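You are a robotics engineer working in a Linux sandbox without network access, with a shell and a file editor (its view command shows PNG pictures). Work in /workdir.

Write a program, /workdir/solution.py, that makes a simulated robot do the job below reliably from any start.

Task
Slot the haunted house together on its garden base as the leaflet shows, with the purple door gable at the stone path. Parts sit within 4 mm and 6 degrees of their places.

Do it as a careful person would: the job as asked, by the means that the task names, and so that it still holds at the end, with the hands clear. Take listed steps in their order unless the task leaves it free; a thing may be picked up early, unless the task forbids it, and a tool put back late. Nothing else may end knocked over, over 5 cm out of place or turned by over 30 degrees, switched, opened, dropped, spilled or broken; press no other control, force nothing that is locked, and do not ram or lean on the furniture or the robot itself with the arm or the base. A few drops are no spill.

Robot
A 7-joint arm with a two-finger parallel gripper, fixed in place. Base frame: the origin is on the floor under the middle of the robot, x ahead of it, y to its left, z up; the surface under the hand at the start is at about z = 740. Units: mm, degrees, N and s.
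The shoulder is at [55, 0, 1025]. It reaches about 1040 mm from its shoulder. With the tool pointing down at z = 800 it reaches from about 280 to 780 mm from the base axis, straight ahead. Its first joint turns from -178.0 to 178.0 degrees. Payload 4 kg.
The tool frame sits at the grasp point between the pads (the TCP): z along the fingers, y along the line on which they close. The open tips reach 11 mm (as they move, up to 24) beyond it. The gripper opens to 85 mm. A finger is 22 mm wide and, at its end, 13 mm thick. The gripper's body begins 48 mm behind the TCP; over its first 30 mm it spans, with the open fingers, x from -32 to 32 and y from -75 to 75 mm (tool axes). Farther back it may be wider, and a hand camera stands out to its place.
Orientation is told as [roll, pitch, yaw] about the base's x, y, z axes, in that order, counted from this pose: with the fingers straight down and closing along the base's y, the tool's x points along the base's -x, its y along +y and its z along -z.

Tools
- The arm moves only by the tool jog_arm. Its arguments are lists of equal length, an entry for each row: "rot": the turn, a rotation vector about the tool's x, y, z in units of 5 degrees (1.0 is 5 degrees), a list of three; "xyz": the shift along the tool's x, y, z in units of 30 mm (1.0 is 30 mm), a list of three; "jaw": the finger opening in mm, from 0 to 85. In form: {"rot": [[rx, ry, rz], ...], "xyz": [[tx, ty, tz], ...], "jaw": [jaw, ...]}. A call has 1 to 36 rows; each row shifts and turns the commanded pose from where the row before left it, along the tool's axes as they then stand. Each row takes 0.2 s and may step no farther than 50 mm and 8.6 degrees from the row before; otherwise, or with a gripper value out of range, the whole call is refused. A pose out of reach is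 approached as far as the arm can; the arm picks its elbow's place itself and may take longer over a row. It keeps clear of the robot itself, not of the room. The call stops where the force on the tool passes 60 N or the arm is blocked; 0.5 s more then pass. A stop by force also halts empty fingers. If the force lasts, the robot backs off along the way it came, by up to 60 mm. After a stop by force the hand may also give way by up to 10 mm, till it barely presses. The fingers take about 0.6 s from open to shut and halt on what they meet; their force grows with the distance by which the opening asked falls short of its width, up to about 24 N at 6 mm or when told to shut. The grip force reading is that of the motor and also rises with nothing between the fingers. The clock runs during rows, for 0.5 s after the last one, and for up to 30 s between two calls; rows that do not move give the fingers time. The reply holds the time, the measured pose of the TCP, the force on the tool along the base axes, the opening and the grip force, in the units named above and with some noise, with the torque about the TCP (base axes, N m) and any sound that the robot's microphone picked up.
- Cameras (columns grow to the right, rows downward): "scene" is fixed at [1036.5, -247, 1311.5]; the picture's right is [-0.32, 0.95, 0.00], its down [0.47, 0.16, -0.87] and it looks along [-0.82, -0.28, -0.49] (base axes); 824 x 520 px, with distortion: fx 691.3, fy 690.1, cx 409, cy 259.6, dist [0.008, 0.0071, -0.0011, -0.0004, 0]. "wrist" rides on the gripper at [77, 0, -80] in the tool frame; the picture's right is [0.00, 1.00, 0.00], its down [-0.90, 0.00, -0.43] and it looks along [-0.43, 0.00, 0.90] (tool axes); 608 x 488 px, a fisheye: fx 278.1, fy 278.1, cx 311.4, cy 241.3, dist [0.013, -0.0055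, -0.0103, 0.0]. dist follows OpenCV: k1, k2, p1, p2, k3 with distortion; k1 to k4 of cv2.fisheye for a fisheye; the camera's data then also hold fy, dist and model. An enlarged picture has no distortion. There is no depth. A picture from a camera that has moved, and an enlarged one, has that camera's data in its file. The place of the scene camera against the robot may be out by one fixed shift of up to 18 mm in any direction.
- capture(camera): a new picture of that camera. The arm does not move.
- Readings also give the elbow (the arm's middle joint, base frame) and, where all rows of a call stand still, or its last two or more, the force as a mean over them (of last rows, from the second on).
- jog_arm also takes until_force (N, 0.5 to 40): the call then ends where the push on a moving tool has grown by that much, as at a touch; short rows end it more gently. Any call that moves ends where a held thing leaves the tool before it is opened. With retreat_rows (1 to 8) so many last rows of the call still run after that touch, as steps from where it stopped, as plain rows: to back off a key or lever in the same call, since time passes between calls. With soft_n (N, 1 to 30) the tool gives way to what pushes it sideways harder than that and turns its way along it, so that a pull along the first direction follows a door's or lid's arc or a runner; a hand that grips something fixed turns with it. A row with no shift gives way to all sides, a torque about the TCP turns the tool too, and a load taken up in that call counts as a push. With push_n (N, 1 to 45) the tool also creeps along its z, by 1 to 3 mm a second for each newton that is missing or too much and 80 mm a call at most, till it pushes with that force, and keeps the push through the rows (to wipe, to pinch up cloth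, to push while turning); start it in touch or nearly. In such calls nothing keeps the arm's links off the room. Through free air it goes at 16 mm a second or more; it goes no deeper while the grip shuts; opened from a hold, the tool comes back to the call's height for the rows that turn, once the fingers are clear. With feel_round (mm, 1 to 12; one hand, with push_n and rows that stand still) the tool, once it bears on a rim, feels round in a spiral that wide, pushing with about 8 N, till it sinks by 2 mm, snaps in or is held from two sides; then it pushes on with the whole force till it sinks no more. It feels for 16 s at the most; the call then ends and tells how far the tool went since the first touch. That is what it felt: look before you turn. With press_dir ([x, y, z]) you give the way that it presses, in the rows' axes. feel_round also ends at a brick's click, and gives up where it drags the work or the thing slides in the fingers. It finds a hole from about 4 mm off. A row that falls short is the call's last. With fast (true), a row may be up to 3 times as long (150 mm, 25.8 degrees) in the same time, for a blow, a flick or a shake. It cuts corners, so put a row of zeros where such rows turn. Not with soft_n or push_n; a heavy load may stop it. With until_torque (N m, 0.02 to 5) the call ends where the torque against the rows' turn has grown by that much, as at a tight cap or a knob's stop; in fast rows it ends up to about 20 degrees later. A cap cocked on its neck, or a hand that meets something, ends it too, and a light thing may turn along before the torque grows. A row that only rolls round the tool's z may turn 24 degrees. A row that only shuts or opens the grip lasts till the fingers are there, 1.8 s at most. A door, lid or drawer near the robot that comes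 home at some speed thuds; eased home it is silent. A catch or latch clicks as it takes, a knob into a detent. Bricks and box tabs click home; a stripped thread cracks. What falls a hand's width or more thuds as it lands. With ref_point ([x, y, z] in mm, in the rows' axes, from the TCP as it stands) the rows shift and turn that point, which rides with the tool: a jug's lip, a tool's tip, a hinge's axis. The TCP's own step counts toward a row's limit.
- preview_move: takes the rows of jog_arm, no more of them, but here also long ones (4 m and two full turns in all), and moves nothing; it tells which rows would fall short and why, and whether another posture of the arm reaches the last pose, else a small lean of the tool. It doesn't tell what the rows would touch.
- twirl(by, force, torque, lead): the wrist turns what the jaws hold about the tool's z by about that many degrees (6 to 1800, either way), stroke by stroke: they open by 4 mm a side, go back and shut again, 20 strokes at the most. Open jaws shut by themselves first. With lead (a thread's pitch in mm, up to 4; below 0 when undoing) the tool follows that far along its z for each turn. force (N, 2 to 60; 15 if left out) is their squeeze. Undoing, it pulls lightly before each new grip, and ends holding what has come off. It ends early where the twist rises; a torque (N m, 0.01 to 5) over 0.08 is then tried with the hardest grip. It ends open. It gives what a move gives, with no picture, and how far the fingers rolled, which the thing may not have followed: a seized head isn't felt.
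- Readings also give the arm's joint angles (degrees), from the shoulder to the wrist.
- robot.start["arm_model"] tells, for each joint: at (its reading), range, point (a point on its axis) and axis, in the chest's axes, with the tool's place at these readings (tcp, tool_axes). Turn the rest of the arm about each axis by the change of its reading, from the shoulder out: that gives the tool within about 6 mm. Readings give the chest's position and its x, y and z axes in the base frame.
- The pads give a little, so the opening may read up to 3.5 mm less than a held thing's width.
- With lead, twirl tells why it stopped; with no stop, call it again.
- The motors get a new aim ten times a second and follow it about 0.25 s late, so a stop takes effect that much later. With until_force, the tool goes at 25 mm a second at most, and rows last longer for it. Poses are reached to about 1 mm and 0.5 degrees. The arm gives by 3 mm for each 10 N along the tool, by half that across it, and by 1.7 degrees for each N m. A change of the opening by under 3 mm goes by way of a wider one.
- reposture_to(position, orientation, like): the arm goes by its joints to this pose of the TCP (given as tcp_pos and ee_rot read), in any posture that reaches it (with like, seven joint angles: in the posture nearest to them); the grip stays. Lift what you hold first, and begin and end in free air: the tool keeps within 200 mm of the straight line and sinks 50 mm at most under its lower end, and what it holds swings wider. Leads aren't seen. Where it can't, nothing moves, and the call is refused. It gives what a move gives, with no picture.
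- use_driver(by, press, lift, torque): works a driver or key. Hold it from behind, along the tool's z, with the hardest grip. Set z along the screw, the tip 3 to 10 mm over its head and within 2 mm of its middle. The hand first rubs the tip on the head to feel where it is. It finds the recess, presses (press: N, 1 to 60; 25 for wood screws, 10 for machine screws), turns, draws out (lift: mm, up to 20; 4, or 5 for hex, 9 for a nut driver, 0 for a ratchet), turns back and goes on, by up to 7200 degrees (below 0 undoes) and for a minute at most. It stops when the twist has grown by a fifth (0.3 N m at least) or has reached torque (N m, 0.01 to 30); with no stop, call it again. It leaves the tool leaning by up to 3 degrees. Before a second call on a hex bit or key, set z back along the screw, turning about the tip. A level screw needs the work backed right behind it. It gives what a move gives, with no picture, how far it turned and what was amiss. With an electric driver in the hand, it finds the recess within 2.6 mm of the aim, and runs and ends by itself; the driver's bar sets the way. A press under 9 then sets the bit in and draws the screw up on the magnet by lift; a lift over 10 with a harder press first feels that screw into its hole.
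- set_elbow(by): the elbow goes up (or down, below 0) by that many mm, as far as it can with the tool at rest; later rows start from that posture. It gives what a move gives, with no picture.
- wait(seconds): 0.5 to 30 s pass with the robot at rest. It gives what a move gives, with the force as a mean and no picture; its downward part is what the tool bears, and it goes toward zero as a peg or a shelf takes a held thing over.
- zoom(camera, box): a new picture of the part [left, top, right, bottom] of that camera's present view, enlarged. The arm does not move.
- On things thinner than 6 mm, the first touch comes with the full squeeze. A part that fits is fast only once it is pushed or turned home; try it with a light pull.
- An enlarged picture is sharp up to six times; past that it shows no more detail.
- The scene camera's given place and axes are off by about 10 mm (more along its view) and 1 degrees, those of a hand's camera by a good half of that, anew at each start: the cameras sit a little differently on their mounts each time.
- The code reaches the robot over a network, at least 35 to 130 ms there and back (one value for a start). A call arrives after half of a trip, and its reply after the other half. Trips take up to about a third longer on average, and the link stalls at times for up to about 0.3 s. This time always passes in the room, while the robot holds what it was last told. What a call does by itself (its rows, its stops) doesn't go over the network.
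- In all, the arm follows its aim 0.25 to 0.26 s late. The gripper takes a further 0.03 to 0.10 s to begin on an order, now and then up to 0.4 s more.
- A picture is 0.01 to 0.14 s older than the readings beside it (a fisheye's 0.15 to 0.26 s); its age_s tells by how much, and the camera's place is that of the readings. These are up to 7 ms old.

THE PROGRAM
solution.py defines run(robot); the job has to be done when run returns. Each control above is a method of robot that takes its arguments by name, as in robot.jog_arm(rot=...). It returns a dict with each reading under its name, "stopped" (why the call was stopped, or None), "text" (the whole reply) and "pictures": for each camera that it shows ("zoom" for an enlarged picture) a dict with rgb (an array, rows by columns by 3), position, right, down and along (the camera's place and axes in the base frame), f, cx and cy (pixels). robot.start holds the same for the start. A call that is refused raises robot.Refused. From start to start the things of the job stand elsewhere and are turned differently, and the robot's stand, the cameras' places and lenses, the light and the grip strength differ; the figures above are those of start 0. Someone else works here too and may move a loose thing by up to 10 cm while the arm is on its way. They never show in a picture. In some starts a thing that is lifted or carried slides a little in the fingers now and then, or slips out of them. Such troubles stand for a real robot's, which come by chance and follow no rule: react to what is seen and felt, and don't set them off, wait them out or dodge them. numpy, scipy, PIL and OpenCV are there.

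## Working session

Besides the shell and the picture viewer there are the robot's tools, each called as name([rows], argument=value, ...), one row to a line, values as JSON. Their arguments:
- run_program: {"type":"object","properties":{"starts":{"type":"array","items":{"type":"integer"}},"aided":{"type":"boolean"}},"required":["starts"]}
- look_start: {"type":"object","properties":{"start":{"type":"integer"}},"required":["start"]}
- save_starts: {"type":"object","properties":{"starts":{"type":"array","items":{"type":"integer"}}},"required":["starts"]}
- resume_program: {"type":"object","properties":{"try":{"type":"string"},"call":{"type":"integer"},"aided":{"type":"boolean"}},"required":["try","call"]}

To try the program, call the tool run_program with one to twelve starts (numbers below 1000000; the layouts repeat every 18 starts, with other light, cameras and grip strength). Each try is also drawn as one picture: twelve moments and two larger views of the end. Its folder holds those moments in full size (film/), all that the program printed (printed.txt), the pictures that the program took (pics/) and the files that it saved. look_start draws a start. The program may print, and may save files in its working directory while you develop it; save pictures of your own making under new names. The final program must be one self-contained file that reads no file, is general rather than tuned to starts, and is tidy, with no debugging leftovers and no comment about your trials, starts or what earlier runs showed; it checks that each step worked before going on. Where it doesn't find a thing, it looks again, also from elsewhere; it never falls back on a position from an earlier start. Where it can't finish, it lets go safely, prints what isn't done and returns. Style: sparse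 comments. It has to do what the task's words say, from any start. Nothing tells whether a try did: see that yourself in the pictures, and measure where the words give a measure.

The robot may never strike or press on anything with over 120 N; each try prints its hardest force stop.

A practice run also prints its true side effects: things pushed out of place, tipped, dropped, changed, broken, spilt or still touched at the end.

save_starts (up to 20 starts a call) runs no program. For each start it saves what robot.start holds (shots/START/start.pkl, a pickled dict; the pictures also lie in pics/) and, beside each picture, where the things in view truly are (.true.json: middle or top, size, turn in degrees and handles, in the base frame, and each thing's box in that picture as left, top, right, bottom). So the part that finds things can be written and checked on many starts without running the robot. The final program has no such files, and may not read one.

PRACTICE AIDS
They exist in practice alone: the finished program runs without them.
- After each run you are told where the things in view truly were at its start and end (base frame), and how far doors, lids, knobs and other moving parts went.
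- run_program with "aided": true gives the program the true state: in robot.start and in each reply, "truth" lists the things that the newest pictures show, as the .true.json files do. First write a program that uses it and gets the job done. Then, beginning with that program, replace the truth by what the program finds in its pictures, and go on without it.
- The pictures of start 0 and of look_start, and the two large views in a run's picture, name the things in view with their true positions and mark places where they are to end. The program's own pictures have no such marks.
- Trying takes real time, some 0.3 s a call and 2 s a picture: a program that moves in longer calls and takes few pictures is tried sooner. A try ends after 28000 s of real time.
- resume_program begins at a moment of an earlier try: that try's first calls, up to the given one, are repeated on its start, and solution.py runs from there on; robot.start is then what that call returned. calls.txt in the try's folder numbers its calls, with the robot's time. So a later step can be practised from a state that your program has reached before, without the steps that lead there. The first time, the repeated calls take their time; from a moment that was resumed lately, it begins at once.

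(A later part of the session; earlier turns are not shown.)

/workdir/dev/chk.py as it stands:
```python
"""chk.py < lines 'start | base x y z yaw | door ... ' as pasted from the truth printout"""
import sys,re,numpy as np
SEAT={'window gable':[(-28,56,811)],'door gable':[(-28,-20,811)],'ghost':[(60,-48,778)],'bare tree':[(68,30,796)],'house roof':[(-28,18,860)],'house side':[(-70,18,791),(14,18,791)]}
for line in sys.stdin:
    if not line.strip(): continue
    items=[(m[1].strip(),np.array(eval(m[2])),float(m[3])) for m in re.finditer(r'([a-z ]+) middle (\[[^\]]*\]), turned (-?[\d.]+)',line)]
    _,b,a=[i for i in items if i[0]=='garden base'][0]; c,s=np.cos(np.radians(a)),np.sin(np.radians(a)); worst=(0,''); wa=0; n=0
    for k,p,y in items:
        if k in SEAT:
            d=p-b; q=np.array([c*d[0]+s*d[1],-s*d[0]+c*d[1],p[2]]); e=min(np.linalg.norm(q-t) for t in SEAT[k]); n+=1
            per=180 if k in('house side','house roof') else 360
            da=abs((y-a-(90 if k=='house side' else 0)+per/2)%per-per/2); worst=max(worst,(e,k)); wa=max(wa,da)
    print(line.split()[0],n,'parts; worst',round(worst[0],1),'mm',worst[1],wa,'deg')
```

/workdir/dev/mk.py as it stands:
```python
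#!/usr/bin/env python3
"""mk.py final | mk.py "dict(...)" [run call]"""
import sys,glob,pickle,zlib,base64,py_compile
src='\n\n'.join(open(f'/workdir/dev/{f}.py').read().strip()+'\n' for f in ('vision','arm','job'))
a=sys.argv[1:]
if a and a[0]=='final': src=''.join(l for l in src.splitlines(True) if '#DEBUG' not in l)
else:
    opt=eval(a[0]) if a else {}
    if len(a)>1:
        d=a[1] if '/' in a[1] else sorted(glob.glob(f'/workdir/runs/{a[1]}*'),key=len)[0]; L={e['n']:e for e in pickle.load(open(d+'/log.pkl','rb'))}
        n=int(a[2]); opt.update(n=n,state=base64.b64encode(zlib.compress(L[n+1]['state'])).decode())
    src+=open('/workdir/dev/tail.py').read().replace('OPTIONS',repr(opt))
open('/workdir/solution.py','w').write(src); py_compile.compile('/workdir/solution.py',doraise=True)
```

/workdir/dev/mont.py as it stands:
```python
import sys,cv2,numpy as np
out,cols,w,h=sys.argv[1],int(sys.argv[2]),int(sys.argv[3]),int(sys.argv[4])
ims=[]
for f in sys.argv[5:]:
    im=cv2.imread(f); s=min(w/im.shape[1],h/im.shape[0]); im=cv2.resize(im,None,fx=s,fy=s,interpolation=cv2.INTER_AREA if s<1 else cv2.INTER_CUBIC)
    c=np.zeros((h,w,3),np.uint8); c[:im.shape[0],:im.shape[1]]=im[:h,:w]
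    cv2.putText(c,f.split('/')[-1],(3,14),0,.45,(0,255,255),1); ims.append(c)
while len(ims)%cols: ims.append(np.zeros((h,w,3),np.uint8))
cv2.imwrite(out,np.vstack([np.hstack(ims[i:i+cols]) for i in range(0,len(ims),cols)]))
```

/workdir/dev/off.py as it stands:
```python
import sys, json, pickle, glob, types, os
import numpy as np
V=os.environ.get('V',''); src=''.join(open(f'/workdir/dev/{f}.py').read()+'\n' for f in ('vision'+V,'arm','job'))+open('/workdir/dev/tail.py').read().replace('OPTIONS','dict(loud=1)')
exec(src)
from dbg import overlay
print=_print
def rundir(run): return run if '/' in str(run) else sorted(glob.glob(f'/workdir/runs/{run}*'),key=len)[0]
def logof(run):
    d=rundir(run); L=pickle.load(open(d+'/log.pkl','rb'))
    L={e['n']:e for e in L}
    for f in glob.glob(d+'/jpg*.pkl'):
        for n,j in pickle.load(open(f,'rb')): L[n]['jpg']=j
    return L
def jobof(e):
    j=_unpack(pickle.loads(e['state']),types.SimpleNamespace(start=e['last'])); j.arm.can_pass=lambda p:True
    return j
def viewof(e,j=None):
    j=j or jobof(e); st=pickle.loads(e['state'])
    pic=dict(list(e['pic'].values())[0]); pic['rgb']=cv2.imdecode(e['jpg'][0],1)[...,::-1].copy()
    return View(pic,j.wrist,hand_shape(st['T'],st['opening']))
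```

run_program(starts=[1006,1007,1008,1009,1010,1011,1012,1013,1014,1015,1016,1017], aided=false)

```text
start 1006: the program ran to its end; ended at 407 s after 235 calls; force stops 0; side effects: none; picture: runs/026_start1006/film.png
truly, at the start (base frame, mm): garden base middle [266.0, -669.0, 748.0], turned -170.0 degrees; door gable middle [459.0, -625.0, 811.0], turned 159.0 degrees; window gable middle [52.0, -687.0, 811.0], turned 180.0 degrees; bare tree middle [52.0, -612.0, 796.0], turned 180.0 degrees; ghost middle [512.0, -484.0, 778.0], turned 159.0 degrees; house side middle [485.0, -555.0, 779.0], turned 159.0 degrees; house side middle [52.0, -537.0, 779.0], turned 180.0 degrees; house roof middle [296.0, -475.0, 789.0], turned -164.0 degrees; slotted block middle [485.0, -555.0, 748.0], turned 159.0 degrees; slotted block middle [52.0, -612.0, 748.0], turned 180.0 degrees
truly, at the end (base frame, mm): garden base middle [258.0, -633.0, 748.0], turned -168.0 degrees; door gable middle [281.0, -608.0, 811.0], turned -168.0 degrees; window gable middle [297.0, -682.0, 811.0], turned -168.0 degrees; bare tree middle [197.0, -676.0, 796.0], turned -168.0 degrees; ghost middle [189.0, -598.0, 778.0], turned -168.0 degrees; house side middle [330.0, -636.0, 791.0], turned 102.0 degrees; house side middle [248.0, -654.0, 791.0], turned -78.0 degrees; house roof middle [289.0, -646.0, 860.0], turned -168.0 degrees; slotted block middle [52.0, -612.0, 748.0], turned 179.0 degrees; slotted block middle [486.0, -555.0, 748.0], turned 159.0 degrees
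The house is together.

start 1007: the program ran to its end; ended at 436 s after 268 calls; force stops 0; side effects: none; picture: runs/026_start1007/film.png
truly, at the start (base frame, mm): garden base middle [204.0, -652.0, 748.0], turned 174.0 degrees; door gable middle [408.0, -631.0, 811.0], turned 161.0 degrees; window gable middle [19.0, -675.0, 811.0], turned -176.0 degrees; bare tree middle [14.0, -600.0, 796.0], turned -176.0 degrees; ghost middle [457.0, -490.0, 778.0], turned 161.0 degrees; house side middle [432.0, -560.0, 779.0], turned 161.0 degrees; house side middle [8.0, -525.0, 779.0], turned -176.0 degrees; house roof middle [243.0, -455.0, 789.0], turned -157.0 degrees; tea light middle [635.0, -450.0, 759.0], turned 0.0 degrees; slotted block middle [432.0, -560.0, 748.0], turned 161.0 degrees; tea light middle [705.0, -450.0, 759.0], turned 0.0 degrees
truly, at the end (base frame, mm): garden base middle [200.0, -644.0, 748.0], turned 172.0 degrees; door gable middle [231.0, -628.0, 811.0], turned 172.0 degrees; window gable middle [220.0, -703.0, 811.0], turned 172.0 degrees; bare tree middle [129.0, -664.0, 796.0], turned 172.0 degrees; ghost middle [147.0, -588.0, 778.0], turned 172.0 degrees; house side middle [184.0, -660.0, 791.0], turned 82.0 degrees; house side middle [267.0, -672.0, 791.0], turned -98.0 degrees; house roof middle [226.0, -666.0, 860.0], turned -8.0 degrees; slotted block middle [13.0, -597.0, 748.0], turned -176.0 degrees; slotted block middle [431.0, -561.0, 748.0], turned 160.0 degrees
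The house is together.

start 1008: the program ran to its end; ended at 344 s after 201 calls; force stops 0; side effects: none; picture: runs/026_start1008/film.png
truly, at the start (base frame, mm): garden base middle [325.0, -487.0, 748.0], turned 175.0 degrees; door gable middle [584.0, -518.0, 811.0], turned -150.0 degrees; window gable middle [102.0, -631.0, 811.0], turned 170.0 degrees; bare tree middle [115.0, -558.0, 796.0], turned 170.0 degrees; ghost middle [509.0, -389.0, 778.0], turned -150.0 degrees; house side middle [547.0, -454.0, 779.0], turned -150.0 degrees; house side middle [128.0, -484.0, 779.0], turned 170.0 degrees; house roof middle [334.0, -332.0, 789.0], turned 178.0 degrees; slotted block middle [115.0, -558.0, 748.0], turned 170.0 degrees
truly, at the end (base frame, mm): garden base middle [326.0, -486.0, 748.0], turned 175.0 degrees; door gable middle [355.0, -468.0, 811.0], turned 175.0 degrees; window gable middle [349.0, -544.0, 811.0], turned 175.0 degrees; bare tree middle [255.0, -511.0, 796.0], turned 175.0 degrees; ghost middle [269.0, -433.0, 778.0], turned 176.0 degrees; house side middle [394.0, -510.0, 791.0], turned 86.0 degrees; house side middle [311.0, -503.0, 791.0], turned 85.0 degrees; house roof middle [352.0, -507.0, 860.0], turned 175.0 degrees; slotted block middle [115.0, -557.0, 748.0], turned 170.0 degrees; slotted block middle [546.0, -453.0, 748.0], turned -150.0 degrees
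The house is together.

start 1009: the program ran to its end; ended at 518 s after 289 calls; force stops 0; side effects: none; picture: runs/026_start1009/film.png
truly, at the start (base frame, mm): garden base middle [378.0, -553.0, 748.0], turned 79.0 degrees; door gable middle [588.0, -523.0, 811.0], turned -179.0 degrees; window gable middle [164.0, -615.0, 811.0], turned 164.0 degrees; bare tree middle [185.0, -542.0, 796.0], turned 164.0 degrees; ghost middle [584.0, -373.0, 778.0], turned -179.0 degrees; house side middle [586.0, -448.0, 779.0], turned -179.0 degrees; house side middle [205.0, -470.0, 779.0], turned 164.0 degrees; house roof middle [289.0, -323.0, 789.0], turned -9.0 degrees; slotted block middle [586.0, -448.0, 748.0], turned -179.0 degrees
truly, at the end (base frame, mm): garden base middle [378.0, -554.0, 748.0], turned 80.0 degrees; door gable middle [392.0, -585.0, 811.0], turned 80.0 degrees; window gable middle [318.0, -572.0, 811.0], turned 80.0 degrees; bare tree middle [360.0, -481.0, 796.0], turned 79.0 degrees; ghost middle [436.0, -504.0, 778.0], turned 80.0 degrees; house side middle [362.0, -537.0, 791.0], turned 170.0 degrees; house side middle [348.0, -620.0, 791.0], turned 170.0 degrees; house roof middle [356.0, -579.0, 860.0], turned -100.0 degrees; slotted block middle [185.0, -540.0, 748.0], turned 164.0 degrees; slotted block middle [586.0, -448.0, 748.0], turned -179.0 degrees
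Setback: the window gable slid in the fingers
Setback: the ghost slid in the fingers
The house is together.

start 1010: the program ran to its end; ended at 396 s after 225 calls; force stops 0; side effects: none; picture: runs/026_start1010/film.png
truly, at the start (base frame, mm): garden base middle [276.0, -571.0, 748.0], turned 5.0 degrees; door gable middle [480.0, -515.0, 811.0], turned 166.0 degrees; window gable middle [64.0, -661.0, 811.0], turned -176.0 degrees; bare tree middle [59.0, -587.0, 796.0], turned -176.0 degrees; ghost middle [515.0, -369.0, 778.0], turned 166.0 degrees; house side middle [498.0, -442.0, 779.0], turned 166.0 degrees; house side middle [53.0, -512.0, 779.0], turned -176.0 degrees; house roof middle [220.0, -356.0, 789.0], turned 117.0 degrees; slotted block middle [59.0, -587.0, 748.0], turned -176.0 degrees; slotted block middle [498.0, -442.0, 748.0], turned 166.0 degrees; leaflet middle [250.0, -833.0, 873.0], turned -179.0 degrees
truly, at the end (base frame, mm): garden base middle [277.0, -572.0, 748.0], turned 6.0 degrees; door gable middle [251.0, -595.0, 811.0], turned 5.0 degrees; window gable middle [243.0, -520.0, 811.0], turned 6.0 degrees; bare tree middle [342.0, -535.0, 796.0], turned 6.0 degrees; ghost middle [342.0, -614.0, 778.0], turned 6.0 degrees; house side middle [206.0, -562.0, 791.0], turned 96.0 degrees; house side middle [289.0, -553.0, 791.0], turned -84.0 degrees; house roof middle [247.0, -557.0, 860.0], turned -174.0 degrees; slotted block middle [59.0, -587.0, 748.0], turned -176.0 degrees; slotted block middle [498.0, -442.0, 748.0], turned 167.0 degrees; leaflet middle [250.0, -833.0, 873.0], turned -179.0 degrees
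The house is together.

start 1011: the program ran to its end; ended at 374 s after 211 calls; force stops 0; side effects: none; picture: runs/026_start1011/film.png
truly, at the start (base frame, mm): garden base middle [368.0, -567.0, 748.0], turned -178.0 degrees; door gable middle [568.0, -529.0, 811.0], turned -179.0 degrees; window gable middle [156.0, -523.0, 811.0], turned 179.0 degrees; bare tree middle [157.0, -448.0, 796.0], turned 179.0 degrees; ghost middle [565.0, -379.0, 778.0], turned -179.0 degrees; house side middle [566.0, -454.0, 779.0], turned -179.0 degrees; house side middle [158.0, -373.0, 779.0], turned 179.0 degrees; house roof middle [404.0, -391.0, 789.0], turned -26.0 degrees; slotted block middle [157.0, -448.0, 748.0], turned 179.0 degrees; short leg middle [-154.0, -581.0, 775.0], turned 0.0 degrees; short leg middle [-154.0, -627.0, 775.0], turned 0.0 degrees; long leg middle [-146.0, -673.0, 777.0], turned 0.0 degrees
truly, at the end (base frame, mm): garden base middle [367.0, -567.0, 748.0], turned -178.0 degrees; door gable middle [394.0, -546.0, 811.0], turned -178.0 degrees; window gable middle [397.0, -622.0, 811.0], turned -178.0 degrees; bare tree middle [300.0, -599.0, 796.0], turned -178.0 degrees; ghost middle [305.0, -521.0, 778.0], turned -178.0 degrees; house side middle [353.0, -585.0, 791.0], turned 92.0 degrees; house side middle [438.0, -582.0, 791.0], turned 92.0 degrees; house roof middle [396.0, -584.0, 860.0], turned 2.0 degrees; slotted block middle [157.0, -448.0, 748.0], turned 179.0 degrees; slotted block middle [566.0, -455.0, 748.0], turned -179.0 degrees; leaflet middle [338.0, -833.0, 873.0], turned 167.0 degrees
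The house is together.

start 1012: the program ran to its end; ended at 412 s after 239 calls; force stops 0; side effects: none; picture: runs/026_start1012/film.png
truly, at the start (base frame, mm): garden base middle [219.0, -609.0, 748.0], turned -172.0 degrees; door gable middle [441.0, -598.0, 811.0], turned -172.0 degrees; window gable middle [14.0, -714.0, 811.0], turned 177.0 degrees; bare tree middle [18.0, -639.0, 796.0], turned 177.0 degrees; ghost middle [421.0, -449.0, 778.0], turned -172.0 degrees; house side middle [431.0, -523.0, 779.0], turned -172.0 degrees; house side middle [22.0, -565.0, 779.0], turned 177.0 degrees; house roof middle [237.0, -435.0, 789.0], turned 18.0 degrees; slotted block middle [18.0, -639.0, 748.0], turned 177.0 degrees
truly, at the end (base frame, mm): garden base middle [218.0, -609.0, 748.0], turned -172.0 degrees; door gable middle [243.0, -585.0, 811.0], turned -172.0 degrees; window gable middle [254.0, -660.0, 811.0], turned -172.0 degrees; bare tree middle [155.0, -648.0, 796.0], turned -172.0 degrees; ghost middle [152.0, -570.0, 778.0], turned -172.0 degrees; house side middle [207.0, -629.0, 791.0], turned 98.0 degrees; house side middle [290.0, -617.0, 791.0], turned -82.0 degrees; house roof middle [248.0, -623.0, 860.0], turned 8.0 degrees; slotted block middle [18.0, -633.0, 748.0], turned 176.0 degrees; slotted block middle [431.0, -522.0, 748.0], turned -172.0 degrees
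Setback: the window gable slid in the fingers
The house is together.

start 1013: the program ran to its end; ended at 365 s after 203 calls; force stops 0; side effects: none; picture: runs/026_start1013/film.png
truly, at the start (base frame, mm): garden base middle [221.0, -617.0, 748.0], turned -175.0 degrees; door gable middle [420.0, -647.0, 811.0], turned 160.0 degrees; window gable middle [16.0, -671.0, 811.0], turned -176.0 degrees; bare tree middle [11.0, -597.0, 796.0], turned -176.0 degrees; ghost middle [471.0, -506.0, 778.0], turned 160.0 degrees; house side middle [445.0, -576.0, 779.0], turned 160.0 degrees; house side middle [6.0, -522.0, 779.0], turned -176.0 degrees; house roof middle [174.0, -435.0, 789.0], turned -119.0 degrees; slotted block middle [11.0, -597.0, 748.0], turned -176.0 degrees; short leg middle [-304.0, -681.0, 775.0], turned 0.0 degrees; short leg middle [-304.0, -727.0, 775.0], turned 0.0 degrees
truly, at the end (base frame, mm): garden base middle [222.0, -615.0, 748.0], turned -176.0 degrees; door gable middle [248.0, -593.0, 811.0], turned -176.0 degrees; window gable middle [254.0, -668.0, 811.0], turned -176.0 degrees; bare tree middle [156.0, -650.0, 796.0], turned -176.0 degrees; ghost middle [158.0, -571.0, 778.0], turned -175.0 degrees; house side middle [209.0, -633.0, 791.0], turned 94.0 degrees; house side middle [293.0, -627.0, 791.0], turned -86.0 degrees; house roof middle [251.0, -631.0, 860.0], turned 4.0 degrees; slotted block middle [11.0, -596.0, 748.0], turned -176.0 degrees; slotted block middle [446.0, -576.0, 748.0], turned 160.0 degrees
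The house is together.

start 1014: the program ran to its end; ended at 368 s after 220 calls; force stops 0; side effects: none; picture: runs/026_start1014/film.png
truly, at the start (base frame, mm): garden base middle [601.0, -369.0, 748.0], turned -132.0 degrees; door gable middle [750.0, -231.0, 811.0], turned -132.0 degrees; window gable middle [498.0, -551.0, 811.0], turned -133.0 degrees; bare tree middle [443.0, -501.0, 796.0], turned -133.0 degrees; ghost middle [639.0, -130.0, 778.0], turned -132.0 degrees; house side middle [694.0, -180.0, 779.0], turned -132.0 degrees; house side middle [387.0, -450.0, 779.0], turned -133.0 degrees; house roof middle [486.0, -218.0, 789.0], turned 120.0 degrees; slotted block middle [443.0, -501.0, 748.0], turned -133.0 degrees; short leg middle [266.0, -767.0, 775.0], turned 45.0 degrees
truly, at the end (base frame, mm): garden base middle [600.0, -369.0, 748.0], turned -132.0 degrees; door gable middle [605.0, -335.0, 811.0], turned -133.0 degrees; window gable middle [661.0, -386.0, 811.0], turned -133.0 degrees; bare tree middle [577.0, -440.0, 796.0], turned -132.0 degrees; ghost middle [525.0, -381.0, 778.0], turned -132.0 degrees; house side middle [604.0, -391.0, 791.0], turned 137.0 degrees; house side middle [661.0, -330.0, 791.0], turned -43.0 degrees; house roof middle [632.0, -361.0, 860.0], turned -133.0 degrees; slotted block middle [443.0, -501.0, 748.0], turned -133.0 degrees; slotted block middle [695.0, -181.0, 748.0], turned -132.0 degrees
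The house is together.

start 1015: the program ran to its end; ended at 406 s after 228 calls; force stops 0; side effects: none; picture: runs/026_start1015/film.png
truly, at the start (base frame, mm): garden base middle [315.0, -518.0, 748.0], turned -5.0 degrees; door gable middle [541.0, -521.0, 811.0], turned 178.0 degrees; window gable middle [124.0, -526.0, 811.0], turned -174.0 degrees; bare tree middle [116.0, -451.0, 796.0], turned -174.0 degrees; ghost middle [546.0, -371.0, 778.0], turned 178.0 degrees; house side middle [543.0, -446.0, 779.0], turned 178.0 degrees; house side middle [107.0, -377.0, 779.0], turned -174.0 degrees; house roof middle [343.0, -332.0, 789.0], turned -154.0 degrees; slotted block middle [116.0, -451.0, 748.0], turned -174.0 degrees; leaflet middle [334.0, -748.0, 873.0], turned 175.0 degrees
truly, at the end (base frame, mm): garden base middle [315.0, -518.0, 748.0], turned -5.0 degrees; door gable middle [286.0, -535.0, 811.0], turned -5.0 degrees; window gable middle [292.0, -460.0, 811.0], turned -5.0 degrees; bare tree middle [385.0, -494.0, 796.0], turned -5.0 degrees; ghost middle [371.0, -571.0, 778.0], turned -5.0 degrees; house side middle [247.0, -494.0, 791.0], turned 85.0 degrees; house side middle [331.0, -501.0, 791.0], turned 85.0 degrees; house roof middle [289.0, -498.0, 860.0], turned 175.0 degrees; slotted block middle [116.0, -451.0, 748.0], turned -174.0 degrees; slotted block middle [543.0, -446.0, 748.0], turned 178.0 degrees; leaflet middle [334.0, -748.0, 873.0], turned 175.0 degrees
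The house is together.

start 1016: the program ran to its end; ended at 529 s after 311 calls; force stops 0; side effects: none; picture: runs/026_start1016/film.png
truly, at the start (base frame, mm): garden base middle [310.0, -620.0, 748.0], turned 169.0 degrees; door gable middle [500.0, -584.0, 811.0], turned 176.0 degrees; window gable middle [108.0, -604.0, 811.0], turned 179.0 degrees; bare tree middle [109.0, -529.0, 796.0], turned 179.0 degrees; ghost middle [509.0, -434.0, 778.0], turned 176.0 degrees; house side middle [505.0, -509.0, 779.0], turned 176.0 degrees; house side middle [110.0, -454.0, 779.0], turned 179.0 degrees; house roof middle [315.0, -414.0, 789.0], turned 170.0 degrees; slotted block middle [109.0, -529.0, 748.0], turned 179.0 degrees; slotted block middle [505.0, -509.0, 748.0], turned 176.0 degrees
truly, at the end (base frame, mm): garden base middle [296.0, -596.0, 748.0], turned 165.0 degrees; door gable middle [328.0, -584.0, 811.0], turned 164.0 degrees; window gable middle [308.0, -658.0, 811.0], turned 164.0 degrees; bare tree middle [223.0, -607.0, 796.0], turned 164.0 degrees; ghost middle [251.0, -534.0, 778.0], turned 165.0 degrees; house side middle [278.0, -610.0, 791.0], turned 75.0 degrees; house side middle [359.0, -633.0, 791.0], turned 75.0 degrees; house roof middle [318.0, -621.0, 860.0], turned 164.0 degrees; slotted block middle [109.0, -527.0, 748.0], turned 179.0 degrees; slotted block middle [504.0, -510.0, 748.0], turned 176.0 degrees
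Setback: the tree would not go in
The house is together.

start 1017: the program ran to its end; ended at 384 s after 209 calls; force stops 0; side effects: none; picture: runs/026_start1017/film.png
truly, at the start (base frame, mm): garden base middle [574.0, -363.0, 748.0], turned -133.0 degrees; door gable middle [718.0, -223.0, 811.0], turned -154.0 degrees; window gable middle [466.0, -530.0, 811.0], turned -136.0 degrees; bare tree middle [414.0, -476.0, 796.0], turned -136.0 degrees; ghost middle [651.0, -89.0, 778.0], turned -154.0 degrees; house side middle [685.0, -156.0, 779.0], turned -154.0 degrees; house side middle [361.0, -422.0, 779.0], turned -136.0 degrees; house roof middle [441.0, -245.0, 789.0], turned -67.0 degrees
truly, at the end (base frame, mm): garden base middle [574.0, -363.0, 748.0], turned -133.0 degrees; door gable middle [579.0, -328.0, 811.0], turned -133.0 degrees; window gable middle [634.0, -380.0, 811.0], turned -133.0 degrees; bare tree middle [550.0, -433.0, 796.0], turned -133.0 degrees; ghost middle [498.0, -373.0, 778.0], turned -133.0 degrees; house side middle [578.0, -385.0, 791.0], turned 137.0 degrees; house side middle [635.0, -323.0, 791.0], turned -43.0 degrees; house roof middle [607.0, -354.0, 860.0], turned 47.0 degrees; slotted block middle [413.0, -475.0, 748.0], turned -136.0 degrees; slotted block middle [685.0, -156.0, 748.0], turned -154.0 degrees
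The house is together.
```

```bash
cd /workdir; cp solution.py dev/final_v2.py; ls runs/026_start1016; python3 dev/chk.py <<'E'
1006 : garden base middle [258.0, -633.0, 748.0], turned -168.0 degrees; door gable middle [281.0, -608.0, 811.0], turned -168.0 degrees; window gable middle [297.0, -682.0, 811.0], turned -168.0 degrees; bare tree middle [197.0, -676.0, 796.0], turned -168.0 degrees; ghost middle [189.0, -598.0, 778.0], turned -168.0 degrees; house side middle [330.0, -636.0, 791.0], turned 102.0 degrees; house side middle [248.0, -654.0, 791.0], turned -78.0 degrees; house roof middle [289.0, -646.0, 860.0], turned -168.0 degrees
1007 : garden base middle [200.0, -644.0, 748.0], turned 172.0 degrees; door gable middle [231.0, -628.0, 811.0], turned 172.0 degrees; window gable middle [220.0, -703.0, 811.0], turned 172.0 degrees; bare tree middle [129.0, -664.0, 796.0], turned 172.0 degrees; ghost middle [147.0, -588.0, 778.0], turned 172.0 degrees; house side middle [184.0, -660.0, 791.0], turned 82.0 degrees; house side middle [267.0, -672.0, 791.0], turned -98.0 degrees; house roof middle [226.0, -666.0, 860.0], turned -8.0 degrees
1008 : garden base middle [326.0, -486.0, 748.0], turned 175.0 degrees; door gable middle [355.0, -468.0, 811.0], turned 175.0 degrees; window gable middle [349.0, -544.0, 811.0], turned 175.0 degrees; bare tree middle [255.0, -511.0, 796.0], turned 175.0 degrees; ghost middle [269.0, -433.0, 778.0], turned 176.0 degrees; house side middle [394.0, -510.0, 791.0], turned 86.0 degrees; house side middle [311.0, -503.0, 791.0], turned 85.0 degrees; house roof middle [352.0, -507.0, 860.0], turned 175.0 degrees
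1009 : garden base middle [378.0, -554.0, 748.0], turned 80.0 degrees; door gable middle [392.0, -585.0, 811.0], turned 80.0 degrees; window gable middle [318.0, -572.0, 811.0], turned 80.0 degrees; bare tree middle [360.0, -481.0, 796.0], turned 79.0 degrees; ghost middle [436.0, -504.0, 778.0], turned 80.0 degrees; house side middle [362.0, -537.0, 791.0], turned 170.0 degrees; house side middle [348.0, -620.0, 791.0], turned 170.0 degrees; house roof middle [356.0, -579.0, 860.0], turned -100.0 degrees
1010 : garden base middle [277.0, -572.0, 748.0], turned 6.0 degrees; door gable middle [251.0, -595.0, 811.0], turned 5.0 degrees; window gable middle [243.0, -520.0, 811.0], turned 6.0 degrees; bare tree middle [342.0, -535.0, 796.0], turned 6.0 degrees; ghost middle [342.0, -614.0, 778.0], turned 6.0 degrees; house side middle [206.0, -562.0, 791.0], turned 96.0 degrees; house side middle [289.0, -553.0, 791.0], turned -84.0 degrees; house roof middle [247.0, -557.0, 860.0], turned -174.0 degrees
1011 : garden base middle [367.0, -567.0, 748.0], turned -178.0 degrees; door gable middle [394.0, -546.0, 811.0], turned -178.0 degrees; window gable middle [397.0, -622.0, 811.0], turned -178.0 degrees; bare tree middle [300.0, -599.0, 796.0], turned -178.0 degrees; ghost middle [305.0, -521.0, 778.0], turned -178.0 degrees; house side middle [353.0, -585.0, 791.0], turned 92.0 degrees; house side middle [438.0, -582.0, 791.0], turned 92.0 degrees; house roof middle [396.0, -584.0, 860.0], turned 2.0 degrees
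1012 : garden base middle [218.0, -609.0, 748.0], turned -172.0 degrees; door gable middle [243.0, -585.0, 811.0], turned -172.0 degrees; window gable middle [254.0, -660.0, 811.0], turned -172.0 degrees; bare tree middle [155.0, -648.0, 796.0], turned -172.0 degrees; ghost middle [152.0, -570.0, 778.0], turned -172.0 degrees; house side middle [207.0, -629.0, 791.0], turned 98.0 degrees; house side middle [290.0, -617.0, 791.0], turned -82.0 degrees; house roof middle [248.0, -623.0, 860.0], turned 8.0 degrees
1013 : garden base middle [222.0, -615.0, 748.0], turned -176.0 degrees; door gable middle [248.0, -593.0, 811.0], turned -176.0 degrees; window gable middle [254.0, -668.0, 811.0], turned -176.0 degrees; bare tree middle [156.0, -650.0, 796.0], turned -176.0 degrees; ghost middle [158.0, -571.0, 778.0], turned -175.0 degrees; house side middle [209.0, -633.0, 791.0], turned 94.0 degrees; house side middle [293.0, -627.0, 791.0], turned -86.0 degrees; house roof middle [251.0, -631.0, 860.0], turned 4.0 degrees
1014 : garden base middle [600.0, -369.0, 748.0], turned -132.0 degrees; door gable middle [605.0, -335.0, 811.0], turned -133.0 degrees; window gable middle [661.0, -386.0, 811.0], turned -133.0 degrees; bare tree middle [577.0, -440.0, 796.0], turned -132.0 degrees; ghost middle [525.0, -381.0, 778.0], turned -132.0 degrees; house side middle [604.0, -391.0, 791.0], turned 137.0 degrees; house side middle [661.0, -330.0, 791.0], turned -43.0 degrees; house roof middle [632.0, -361.0, 860.0], turned -133.0 degrees
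1015 : garden base middle [315.0, -518.0, 748.0], turned -5.0 degrees; door gable middle [286.0, -535.0, 811.0], turned -5.0 degrees; window gable middle [292.0, -460.0, 811.0], turned -5.0 degrees; bare tree middle [385.0, -494.0, 796.0], turned -5.0 degrees; ghost middle [371.0, -571.0, 778.0], turned -5.0 degrees; house side middle [247.0, -494.0, 791.0], turned 85.0 degrees; house side middle [331.0, -501.0, 791.0], turned 85.0 degrees; house roof middle [289.0, -498.0, 860.0], turned 175.0 degrees
1016 : garden base middle [296.0, -596.0, 748.0], turned 165.0 degrees; door gable middle [328.0, -584.0, 811.0], turned 164.0 degrees; window gable middle [308.0, -658.0, 811.0], turned 164.0 degrees; bare tree middle [223.0, -607.0, 796.0], turned 164.0 degrees; ghost middle [251.0, -534.0, 778.0], turned 165.0 degrees; house side middle [278.0, -610.0, 791.0], turned 75.0 degrees; house side middle [359.0, -633.0, 791.0], turned 75.0 degrees; house roof middle [318.0, -621.0, 860.0], turned 164.0 degrees
1017 : garden base middle [574.0, -363.0, 748.0], turned -133.0 degrees; door gable middle [579.0, -328.0, 811.0], turned -133.0 degrees; window gable middle [634.0, -380.0, 811.0], turned -133.0 degrees; bare tree middle [550.0, -433.0, 796.0], turned -133.0 degrees; ghost middle [498.0, -373.0, 778.0], turned -133.0 degrees; house side middle [578.0, -385.0, 791.0], turned 137.0 degrees; house side middle [635.0, -323.0, 791.0], turned -43.0 degrees; house roof middle [607.0, -354.0, 860.0], turned 47.0 degrees
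E
```

```text
calls.txt
film
film.png
pics
printed.txt
solution.py
1006 7 parts; worst 1.2 mm house roof 0 deg
1007 7 parts; worst 0.8 mm house roof 0 deg
1008 7 parts; worst 1.4 mm ghost 1.0 deg
1009 7 parts; worst 0.9 mm bare tree 1.0 deg
1010 7 parts; worst 0.8 mm window gable 1.0 deg
1011 7 parts; worst 0.8 mm house side 0 deg
1012 7 parts; worst 0.7 mm window gable 0 deg
1013 7 parts; worst 1.1 mm house side 1.0 deg
1014 7 parts; worst 1.3 mm house side 1.0 deg
1015 7 parts; worst 0.8 mm door gable 0 deg
1016 7 parts; worst 1.5 mm house side 1.0 deg
1017 7 parts; worst 1.1 mm ghost 0 deg
```

View /workdir/runs/026_start1016/film.png

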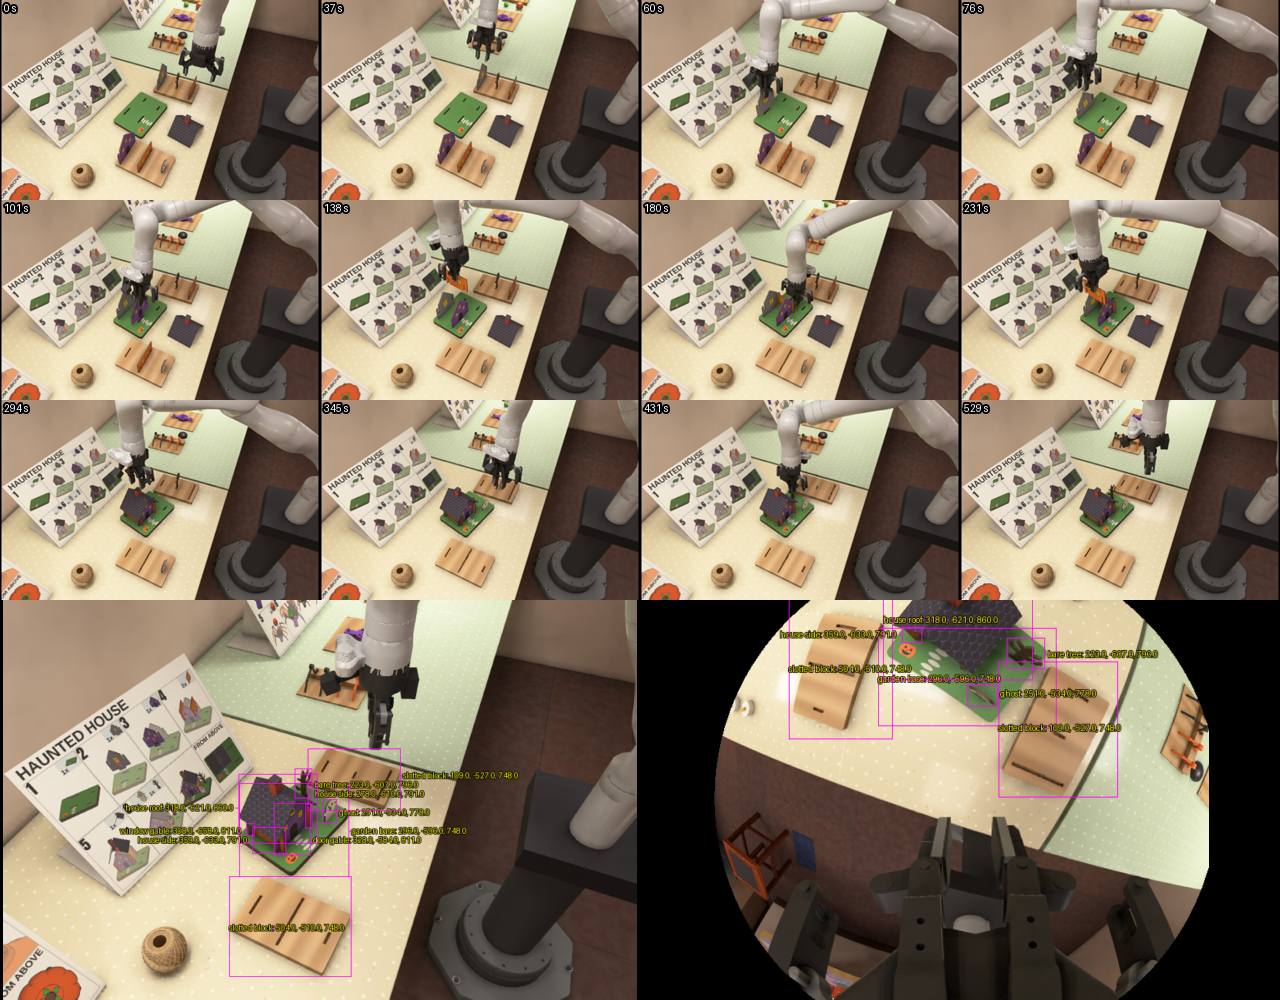

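```bash
cd /workdir; sed -n 205,275p runs/026_start1016/calls.txt | cut -c1-210; ls runs/026_start1016/pics | tail -70 | grep png | tr '\n' ' '; cat dev/show.py
```

```text
205 361.3 s jog_arm
206 361.4 s zoom
207 363.0 s jog_arm
208 363.1 s zoom
209 368.6 s jog_arm
210 368.6 s zoom
211 376.3 s jog_arm
212 376.4 s zoom
213 376.8 s zoom
214 379.9 s jog_arm
215 381.6 s jog_arm
216 381.7 s zoom
217 382.1 s zoom
218 386.1 s jog_arm
219 386.2 s zoom
220 386.6 s zoom
221 389.4 s jog_arm
222 390.4 s jog_arm
223 392.2 s jog_arm
224 392.3 s zoom
225 392.7 s zoom
226 396.3 s jog_arm
227 396.4 s zoom
228 396.8 s zoom
229 399.8 s jog_arm
230 401.4 s jog_arm
231 401.5 s zoom
232 401.9 s zoom
233 405.6 s jog_arm
234 405.7 s zoom
235 406.1 s zoom
236 409.1 s jog_arm
237 411.4 s jog_arm
238 411.4 s zoom
239 411.8 s zoom
240 415.2 s jog_arm
241 415.4 s zoom
242 415.8 s zoom
243 418.9 s jog_arm
244 419.9 s jog_arm
245 420.9 s jog_arm
246 422.5 s jog_arm
247 422.6 s zoom
248 423.0 s zoom
249 426.3 s jog_arm
250 426.4 s zoom
251 426.8 s zoom
252 429.8 s jog_arm
253 430.7 s jog_arm
254 432.5 s jog_arm
255 432.6 s zoom
256 432.9 s zoom
257 436.4 s jog_arm
258 440.0 s jog_arm
259 440.1 s zoom
260 447.2 s jog_arm
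261 447.3 s zoom
262 447.6 s zoom
263 450.6 s jog_arm
264 451.6 s jog_arm
265 452.6 s jog_arm
266 453.5 s jog_arm
267 456.6 s jog_arm
268 456.6 s zoom
269 456.9 s zoom
270 459.7 s jog_arm
271 462.1 s jog_arm
272 464.7 s jog_arm
273 464.8 s zoom
274 465.2 s zoom
275 467.2 s jog_arm
268_zoom.png 270_zoom.png 271_zoom.png 275_zoom.png 276_zoom.png 278_zoom.png 279_zoom.png 284_zoom.png 285_zoom.png 287_zoom.png 288_zoom.png 293_zoom.png 294_zoom.png 297_zoom.png 299_zoom.png 300_zoom.png 307_zoom.png 308_zoom.png 312_zoom.png 313_zoom.png 315_zoom.png 317_zoom.png 323_zoom.png 325_zoom.png 327_zoom.png 329_zoom.png 330_zoom.png 336_zoom.png 337_zoom.png 340_zoom.png 341_zoom.png 344_zoom.png 345_zoom.png 349_zoom.png 350_zoom.png """show.py run n n ... [run n ...]: pictures with the model as believed just after each"""
import sys; sys.path.insert(0,'/workdir/dev')
from off import *
ims=[]
for a in sys.argv[1:]:
    if not a.isdigit(): L=logof(a); continue
    n=max(k for k in L if k<=int(a) and L[k]["pic"]); v=viewof(L[n]); j=jobof(L[n+1] if n+1 in L else L[n]); j.arm.now=L[n]['last']
    im=overlay(v,j.world,j.world,1.5)
    f=f'/tmp/o{len(ims)}_{n}.png'; cv2.imwrite(f,im); ims.append(f)
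os.system(f'python3 /workdir/dev/mont.py /workdir/dev/m.png {min(3,len(ims))} 608 608 '+' '.join(ims))
```

```bash
cd /workdir; ls runs/026_start1016/pics | grep png | tr '\n' ' ' | cut -c900-; python3 dev/mk.py "dict()"; cat dev/tail.py | head -80
```

```text
.png 194_zoom.png 195_zoom.png 200_zoom.png 201_zoom.png 203_zoom.png 205_zoom.png 211_zoom.png 213_zoom.png 215_zoom.png 218_zoom.png 219_zoom.png 226_zoom.png 227_zoom.png 232_zoom.png 233_zoom.png 235_zoom.png 237_zoom.png 240_zoom.png 243_zoom.png 245_zoom.png 247_zoom.png 248_zoom.png 251_zoom.png 252_zoom.png 255_zoom.png 256_zoom.png 260_zoom.png 261_zoom.png 263_zoom.png 264_zoom.png 267_zoom.png 268_zoom.png 270_zoom.png 271_zoom.png 275_zoom.png 276_zoom.png 278_zoom.png 279_zoom.png 284_zoom.png 285_zoom.png 287_zoom.png 288_zoom.png 293_zoom.png 294_zoom.png 297_zoom.png 299_zoom.png 300_zoom.png 307_zoom.png 308_zoom.png 312_zoom.png 313_zoom.png 315_zoom.png 317_zoom.png 323_zoom.png 325_zoom.png 327_zoom.png 329_zoom.png 330_zoom.png 336_zoom.png 337_zoom.png 340_zoom.png 341_zoom.png 344_zoom.png 345_zoom.png 349_zoom.png 350_zoom.png 


# ======== debugging only
import base64, pickle, time, traceback, zlib
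np.set_printoptions(suppress=True, linewidth=200)
_LOG, _TXT, _JOB = [], [], []
_OPT = dict(OPTIONS)


def _pack(j):
    index = lambda t: 'arm' if t is j.arm else things.index(t) if t is not None else None
    things = j.world + [p for p in j.parts if p not in j.world]
    place = lambda p: p and (index(p.stand), p.local, p.depth, p.stage)
    return dict(mount=j.wrist.mount, cast=j.wrist.cast, T=j.arm.T, opening=j.arm.now['opening'],
                arm={k: v for k, v in j.arm.__dict__.items() if k not in ('robot', 'now')},
                whole={k: v for k, v in j.whole.picture.items() if k != 'rgb'}, shape=j.whole.rgb.shape,
                things=[(t.kind, t.local, index(t.parent), t in j.world, (index(t.rack), t.slot, t.stage, t.fallen, t.misses) if isinstance(t, Part) else None) for t in things],
                table=j.table, back=j.back, lost=index(j.lost), held=index(j.held), grasp=j.grasp and tuple(j.grasp), origin=place(j.origin), first_hold=j.first_hold)


def _unpack(s, robot):
    j = Job.__new__(Job)
    j.robot, j.wrist, j.arm = robot, Camera(), Arm.__new__(Arm)
    j.arm.__dict__.update(s['arm'], robot=robot, now=robot.start)
    j.wrist.mount, j.wrist.cast, j.chance = s['mount'], s['cast'], np.random.default_rng(0)
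    j.whole = View(dict(s['whole'], rgb=np.zeros(s['shape'])), j.wrist)
    things = [Part(k, l) if extra else Thing(k, l) for k, l, _, _, extra in s['things']]
    get = lambda i: j.arm if i == 'arm' else things[i] if i is not None else None
    place = lambda p: p and Place(get(p[0]), *p[1:])
    for t, (_, _, parent, _, extra) in zip(things, s['things']):
        t.parent = get(parent)
        if extra:
            t.rack, t.slot, t.stage, t.fallen, t.misses = get(extra[0]), *(list(extra[1:]) + [0])[:4]
            t.misses = t.misses if isinstance(t.misses, int) else 0
            t.stage = min(t.stage, LOOSE)
    j.world, j.parts = [t for t, r in zip(things, s['things']) if r[3]], [t for t in things if isinstance(t, Part)]
    j.base, j.table, j.back, j.lost, j.held = things[0], s['table'], s['back'], get(s['lost']), get(s['held'])
    j.grasp, j.origin, j.first_hold = s['grasp'] and Grasp(*s['grasp']), place(s['origin']), s['first_hold']
    for k, v in _OPT.get('attrs', {}).items():
        setattr(j, k, v)
    return j


class _Spy:
    def __init__(self, robot):
        self._r, self.start, self.Refused, self.n, self.last = robot, robot.start, robot.Refused, _OPT.get('n', 0), robot.start

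    def __getattr__(self, name):
        def call(**kw):
            state = pickle.dumps(_pack(_JOB[-1]))
            r = getattr(self._r, name)(**kw)
            self.n += 1
            if 'tcp_pos' in r:
                self.last = r
            if r.get('stopped') and 'as much as was asked' not in r['stopped']:
                print('    !!', r['stopped'])
            for line in r['text'].split('\n'):
                if any(w in line for w in ('sound', 'heard', 'micro', 'thud', 'click')):
                    print('    !!', self.n, line[:250])
            _LOG.append(dict(state=state, n=self.n, name=name, kw=kw, last={k: v for k, v in self.last.items() if k not in ('pictures', 'text', 'truth')}, text=r['text'],
                             truth=r.get('truth'), jpg=[cv2.imencode('.jpg', p['rgb'][..., ::-1], [cv2.IMWRITE_JPEG_QUALITY, 93, cv2.IMWRITE_JPEG_SAMPLING_FACTOR, cv2.IMWRITE_JPEG_SAMPLING_FACTOR_444])[1] for p in r.get('pictures', {}).values()], pic={c: {k: v for k, v in p.items() if k != 'rgb'} for c, p in r.get('pictures', {}).items()}))
            return r
        return call


_NAMES = {'tree': 'bare tree', 'side': 'house side', 'roof': 'house roof'}


def hook(job, p):
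    truth = _LOG[-1]['truth'] if _LOG else None
    mid = carry(p.T, p.middle)
    ts = [t for t in truth or [] if t['name'] == _NAMES.get(p.kind, p.kind)]
    if ts:
        t = min(ts, key=lambda t: norm(mid - t['centre']))
        d = (mid - job.arm.offset - t['centre']) @ p.T[:3, :3]
        tilt = np.degrees(np.arccos(min(1, p.T[2, 2])))
        print('     truth: est-true', d.round(1), 'tilt est/true', round(tilt, 1), t['tilt'], '<<<<<' if norm(d) > 2.2 or abs(tilt - t['tilt']) > 1.6 else '')


_print = print
```

run_program(starts=[1016], aided=true)

```text
start 1016: the simulator could not run this start; take another
```

```bash
cd /workdir; cp dev/final_v2.py solution.py; awk '/plan tree/{p=1} p' runs/027_start1016/dbg.txt | cut -c1-190 | head -120
```

```text
awk: fatal: cannot open file `runs/027_start1016/dbg.txt' for reading: No such file or directory
```

```bash
cd /workdir; ls runs | tail -3; P=runs/026_start1016/pics; python3 dev/mont.py dev/m.png 4 380 380 $P/240_zoom.png $P/243_zoom.png $P/245_zoom.png $P/247_zoom.png $P/248_zoom.png $P/251_zoom.png $P/252_zoom.png $P/255_zoom.png $P/256_zoom.png $P/260_zoom.png $P/261_zoom.png $P/264_zoom.png; cat $P/248_zoom.json
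```

```text
026_start1016
026_start1017
027_start1016
{"position": [144.3, -587.0, 919.6], "right": [0.2688, 0.9632, -0.0005], "down": [0.8697, -0.2425, 0.4299], "along": [0.4139, -0.1159, -0.9028], "f": 1261.3, "cx": 263.8, "cy": 165.6, "age_s": 0.201}
```

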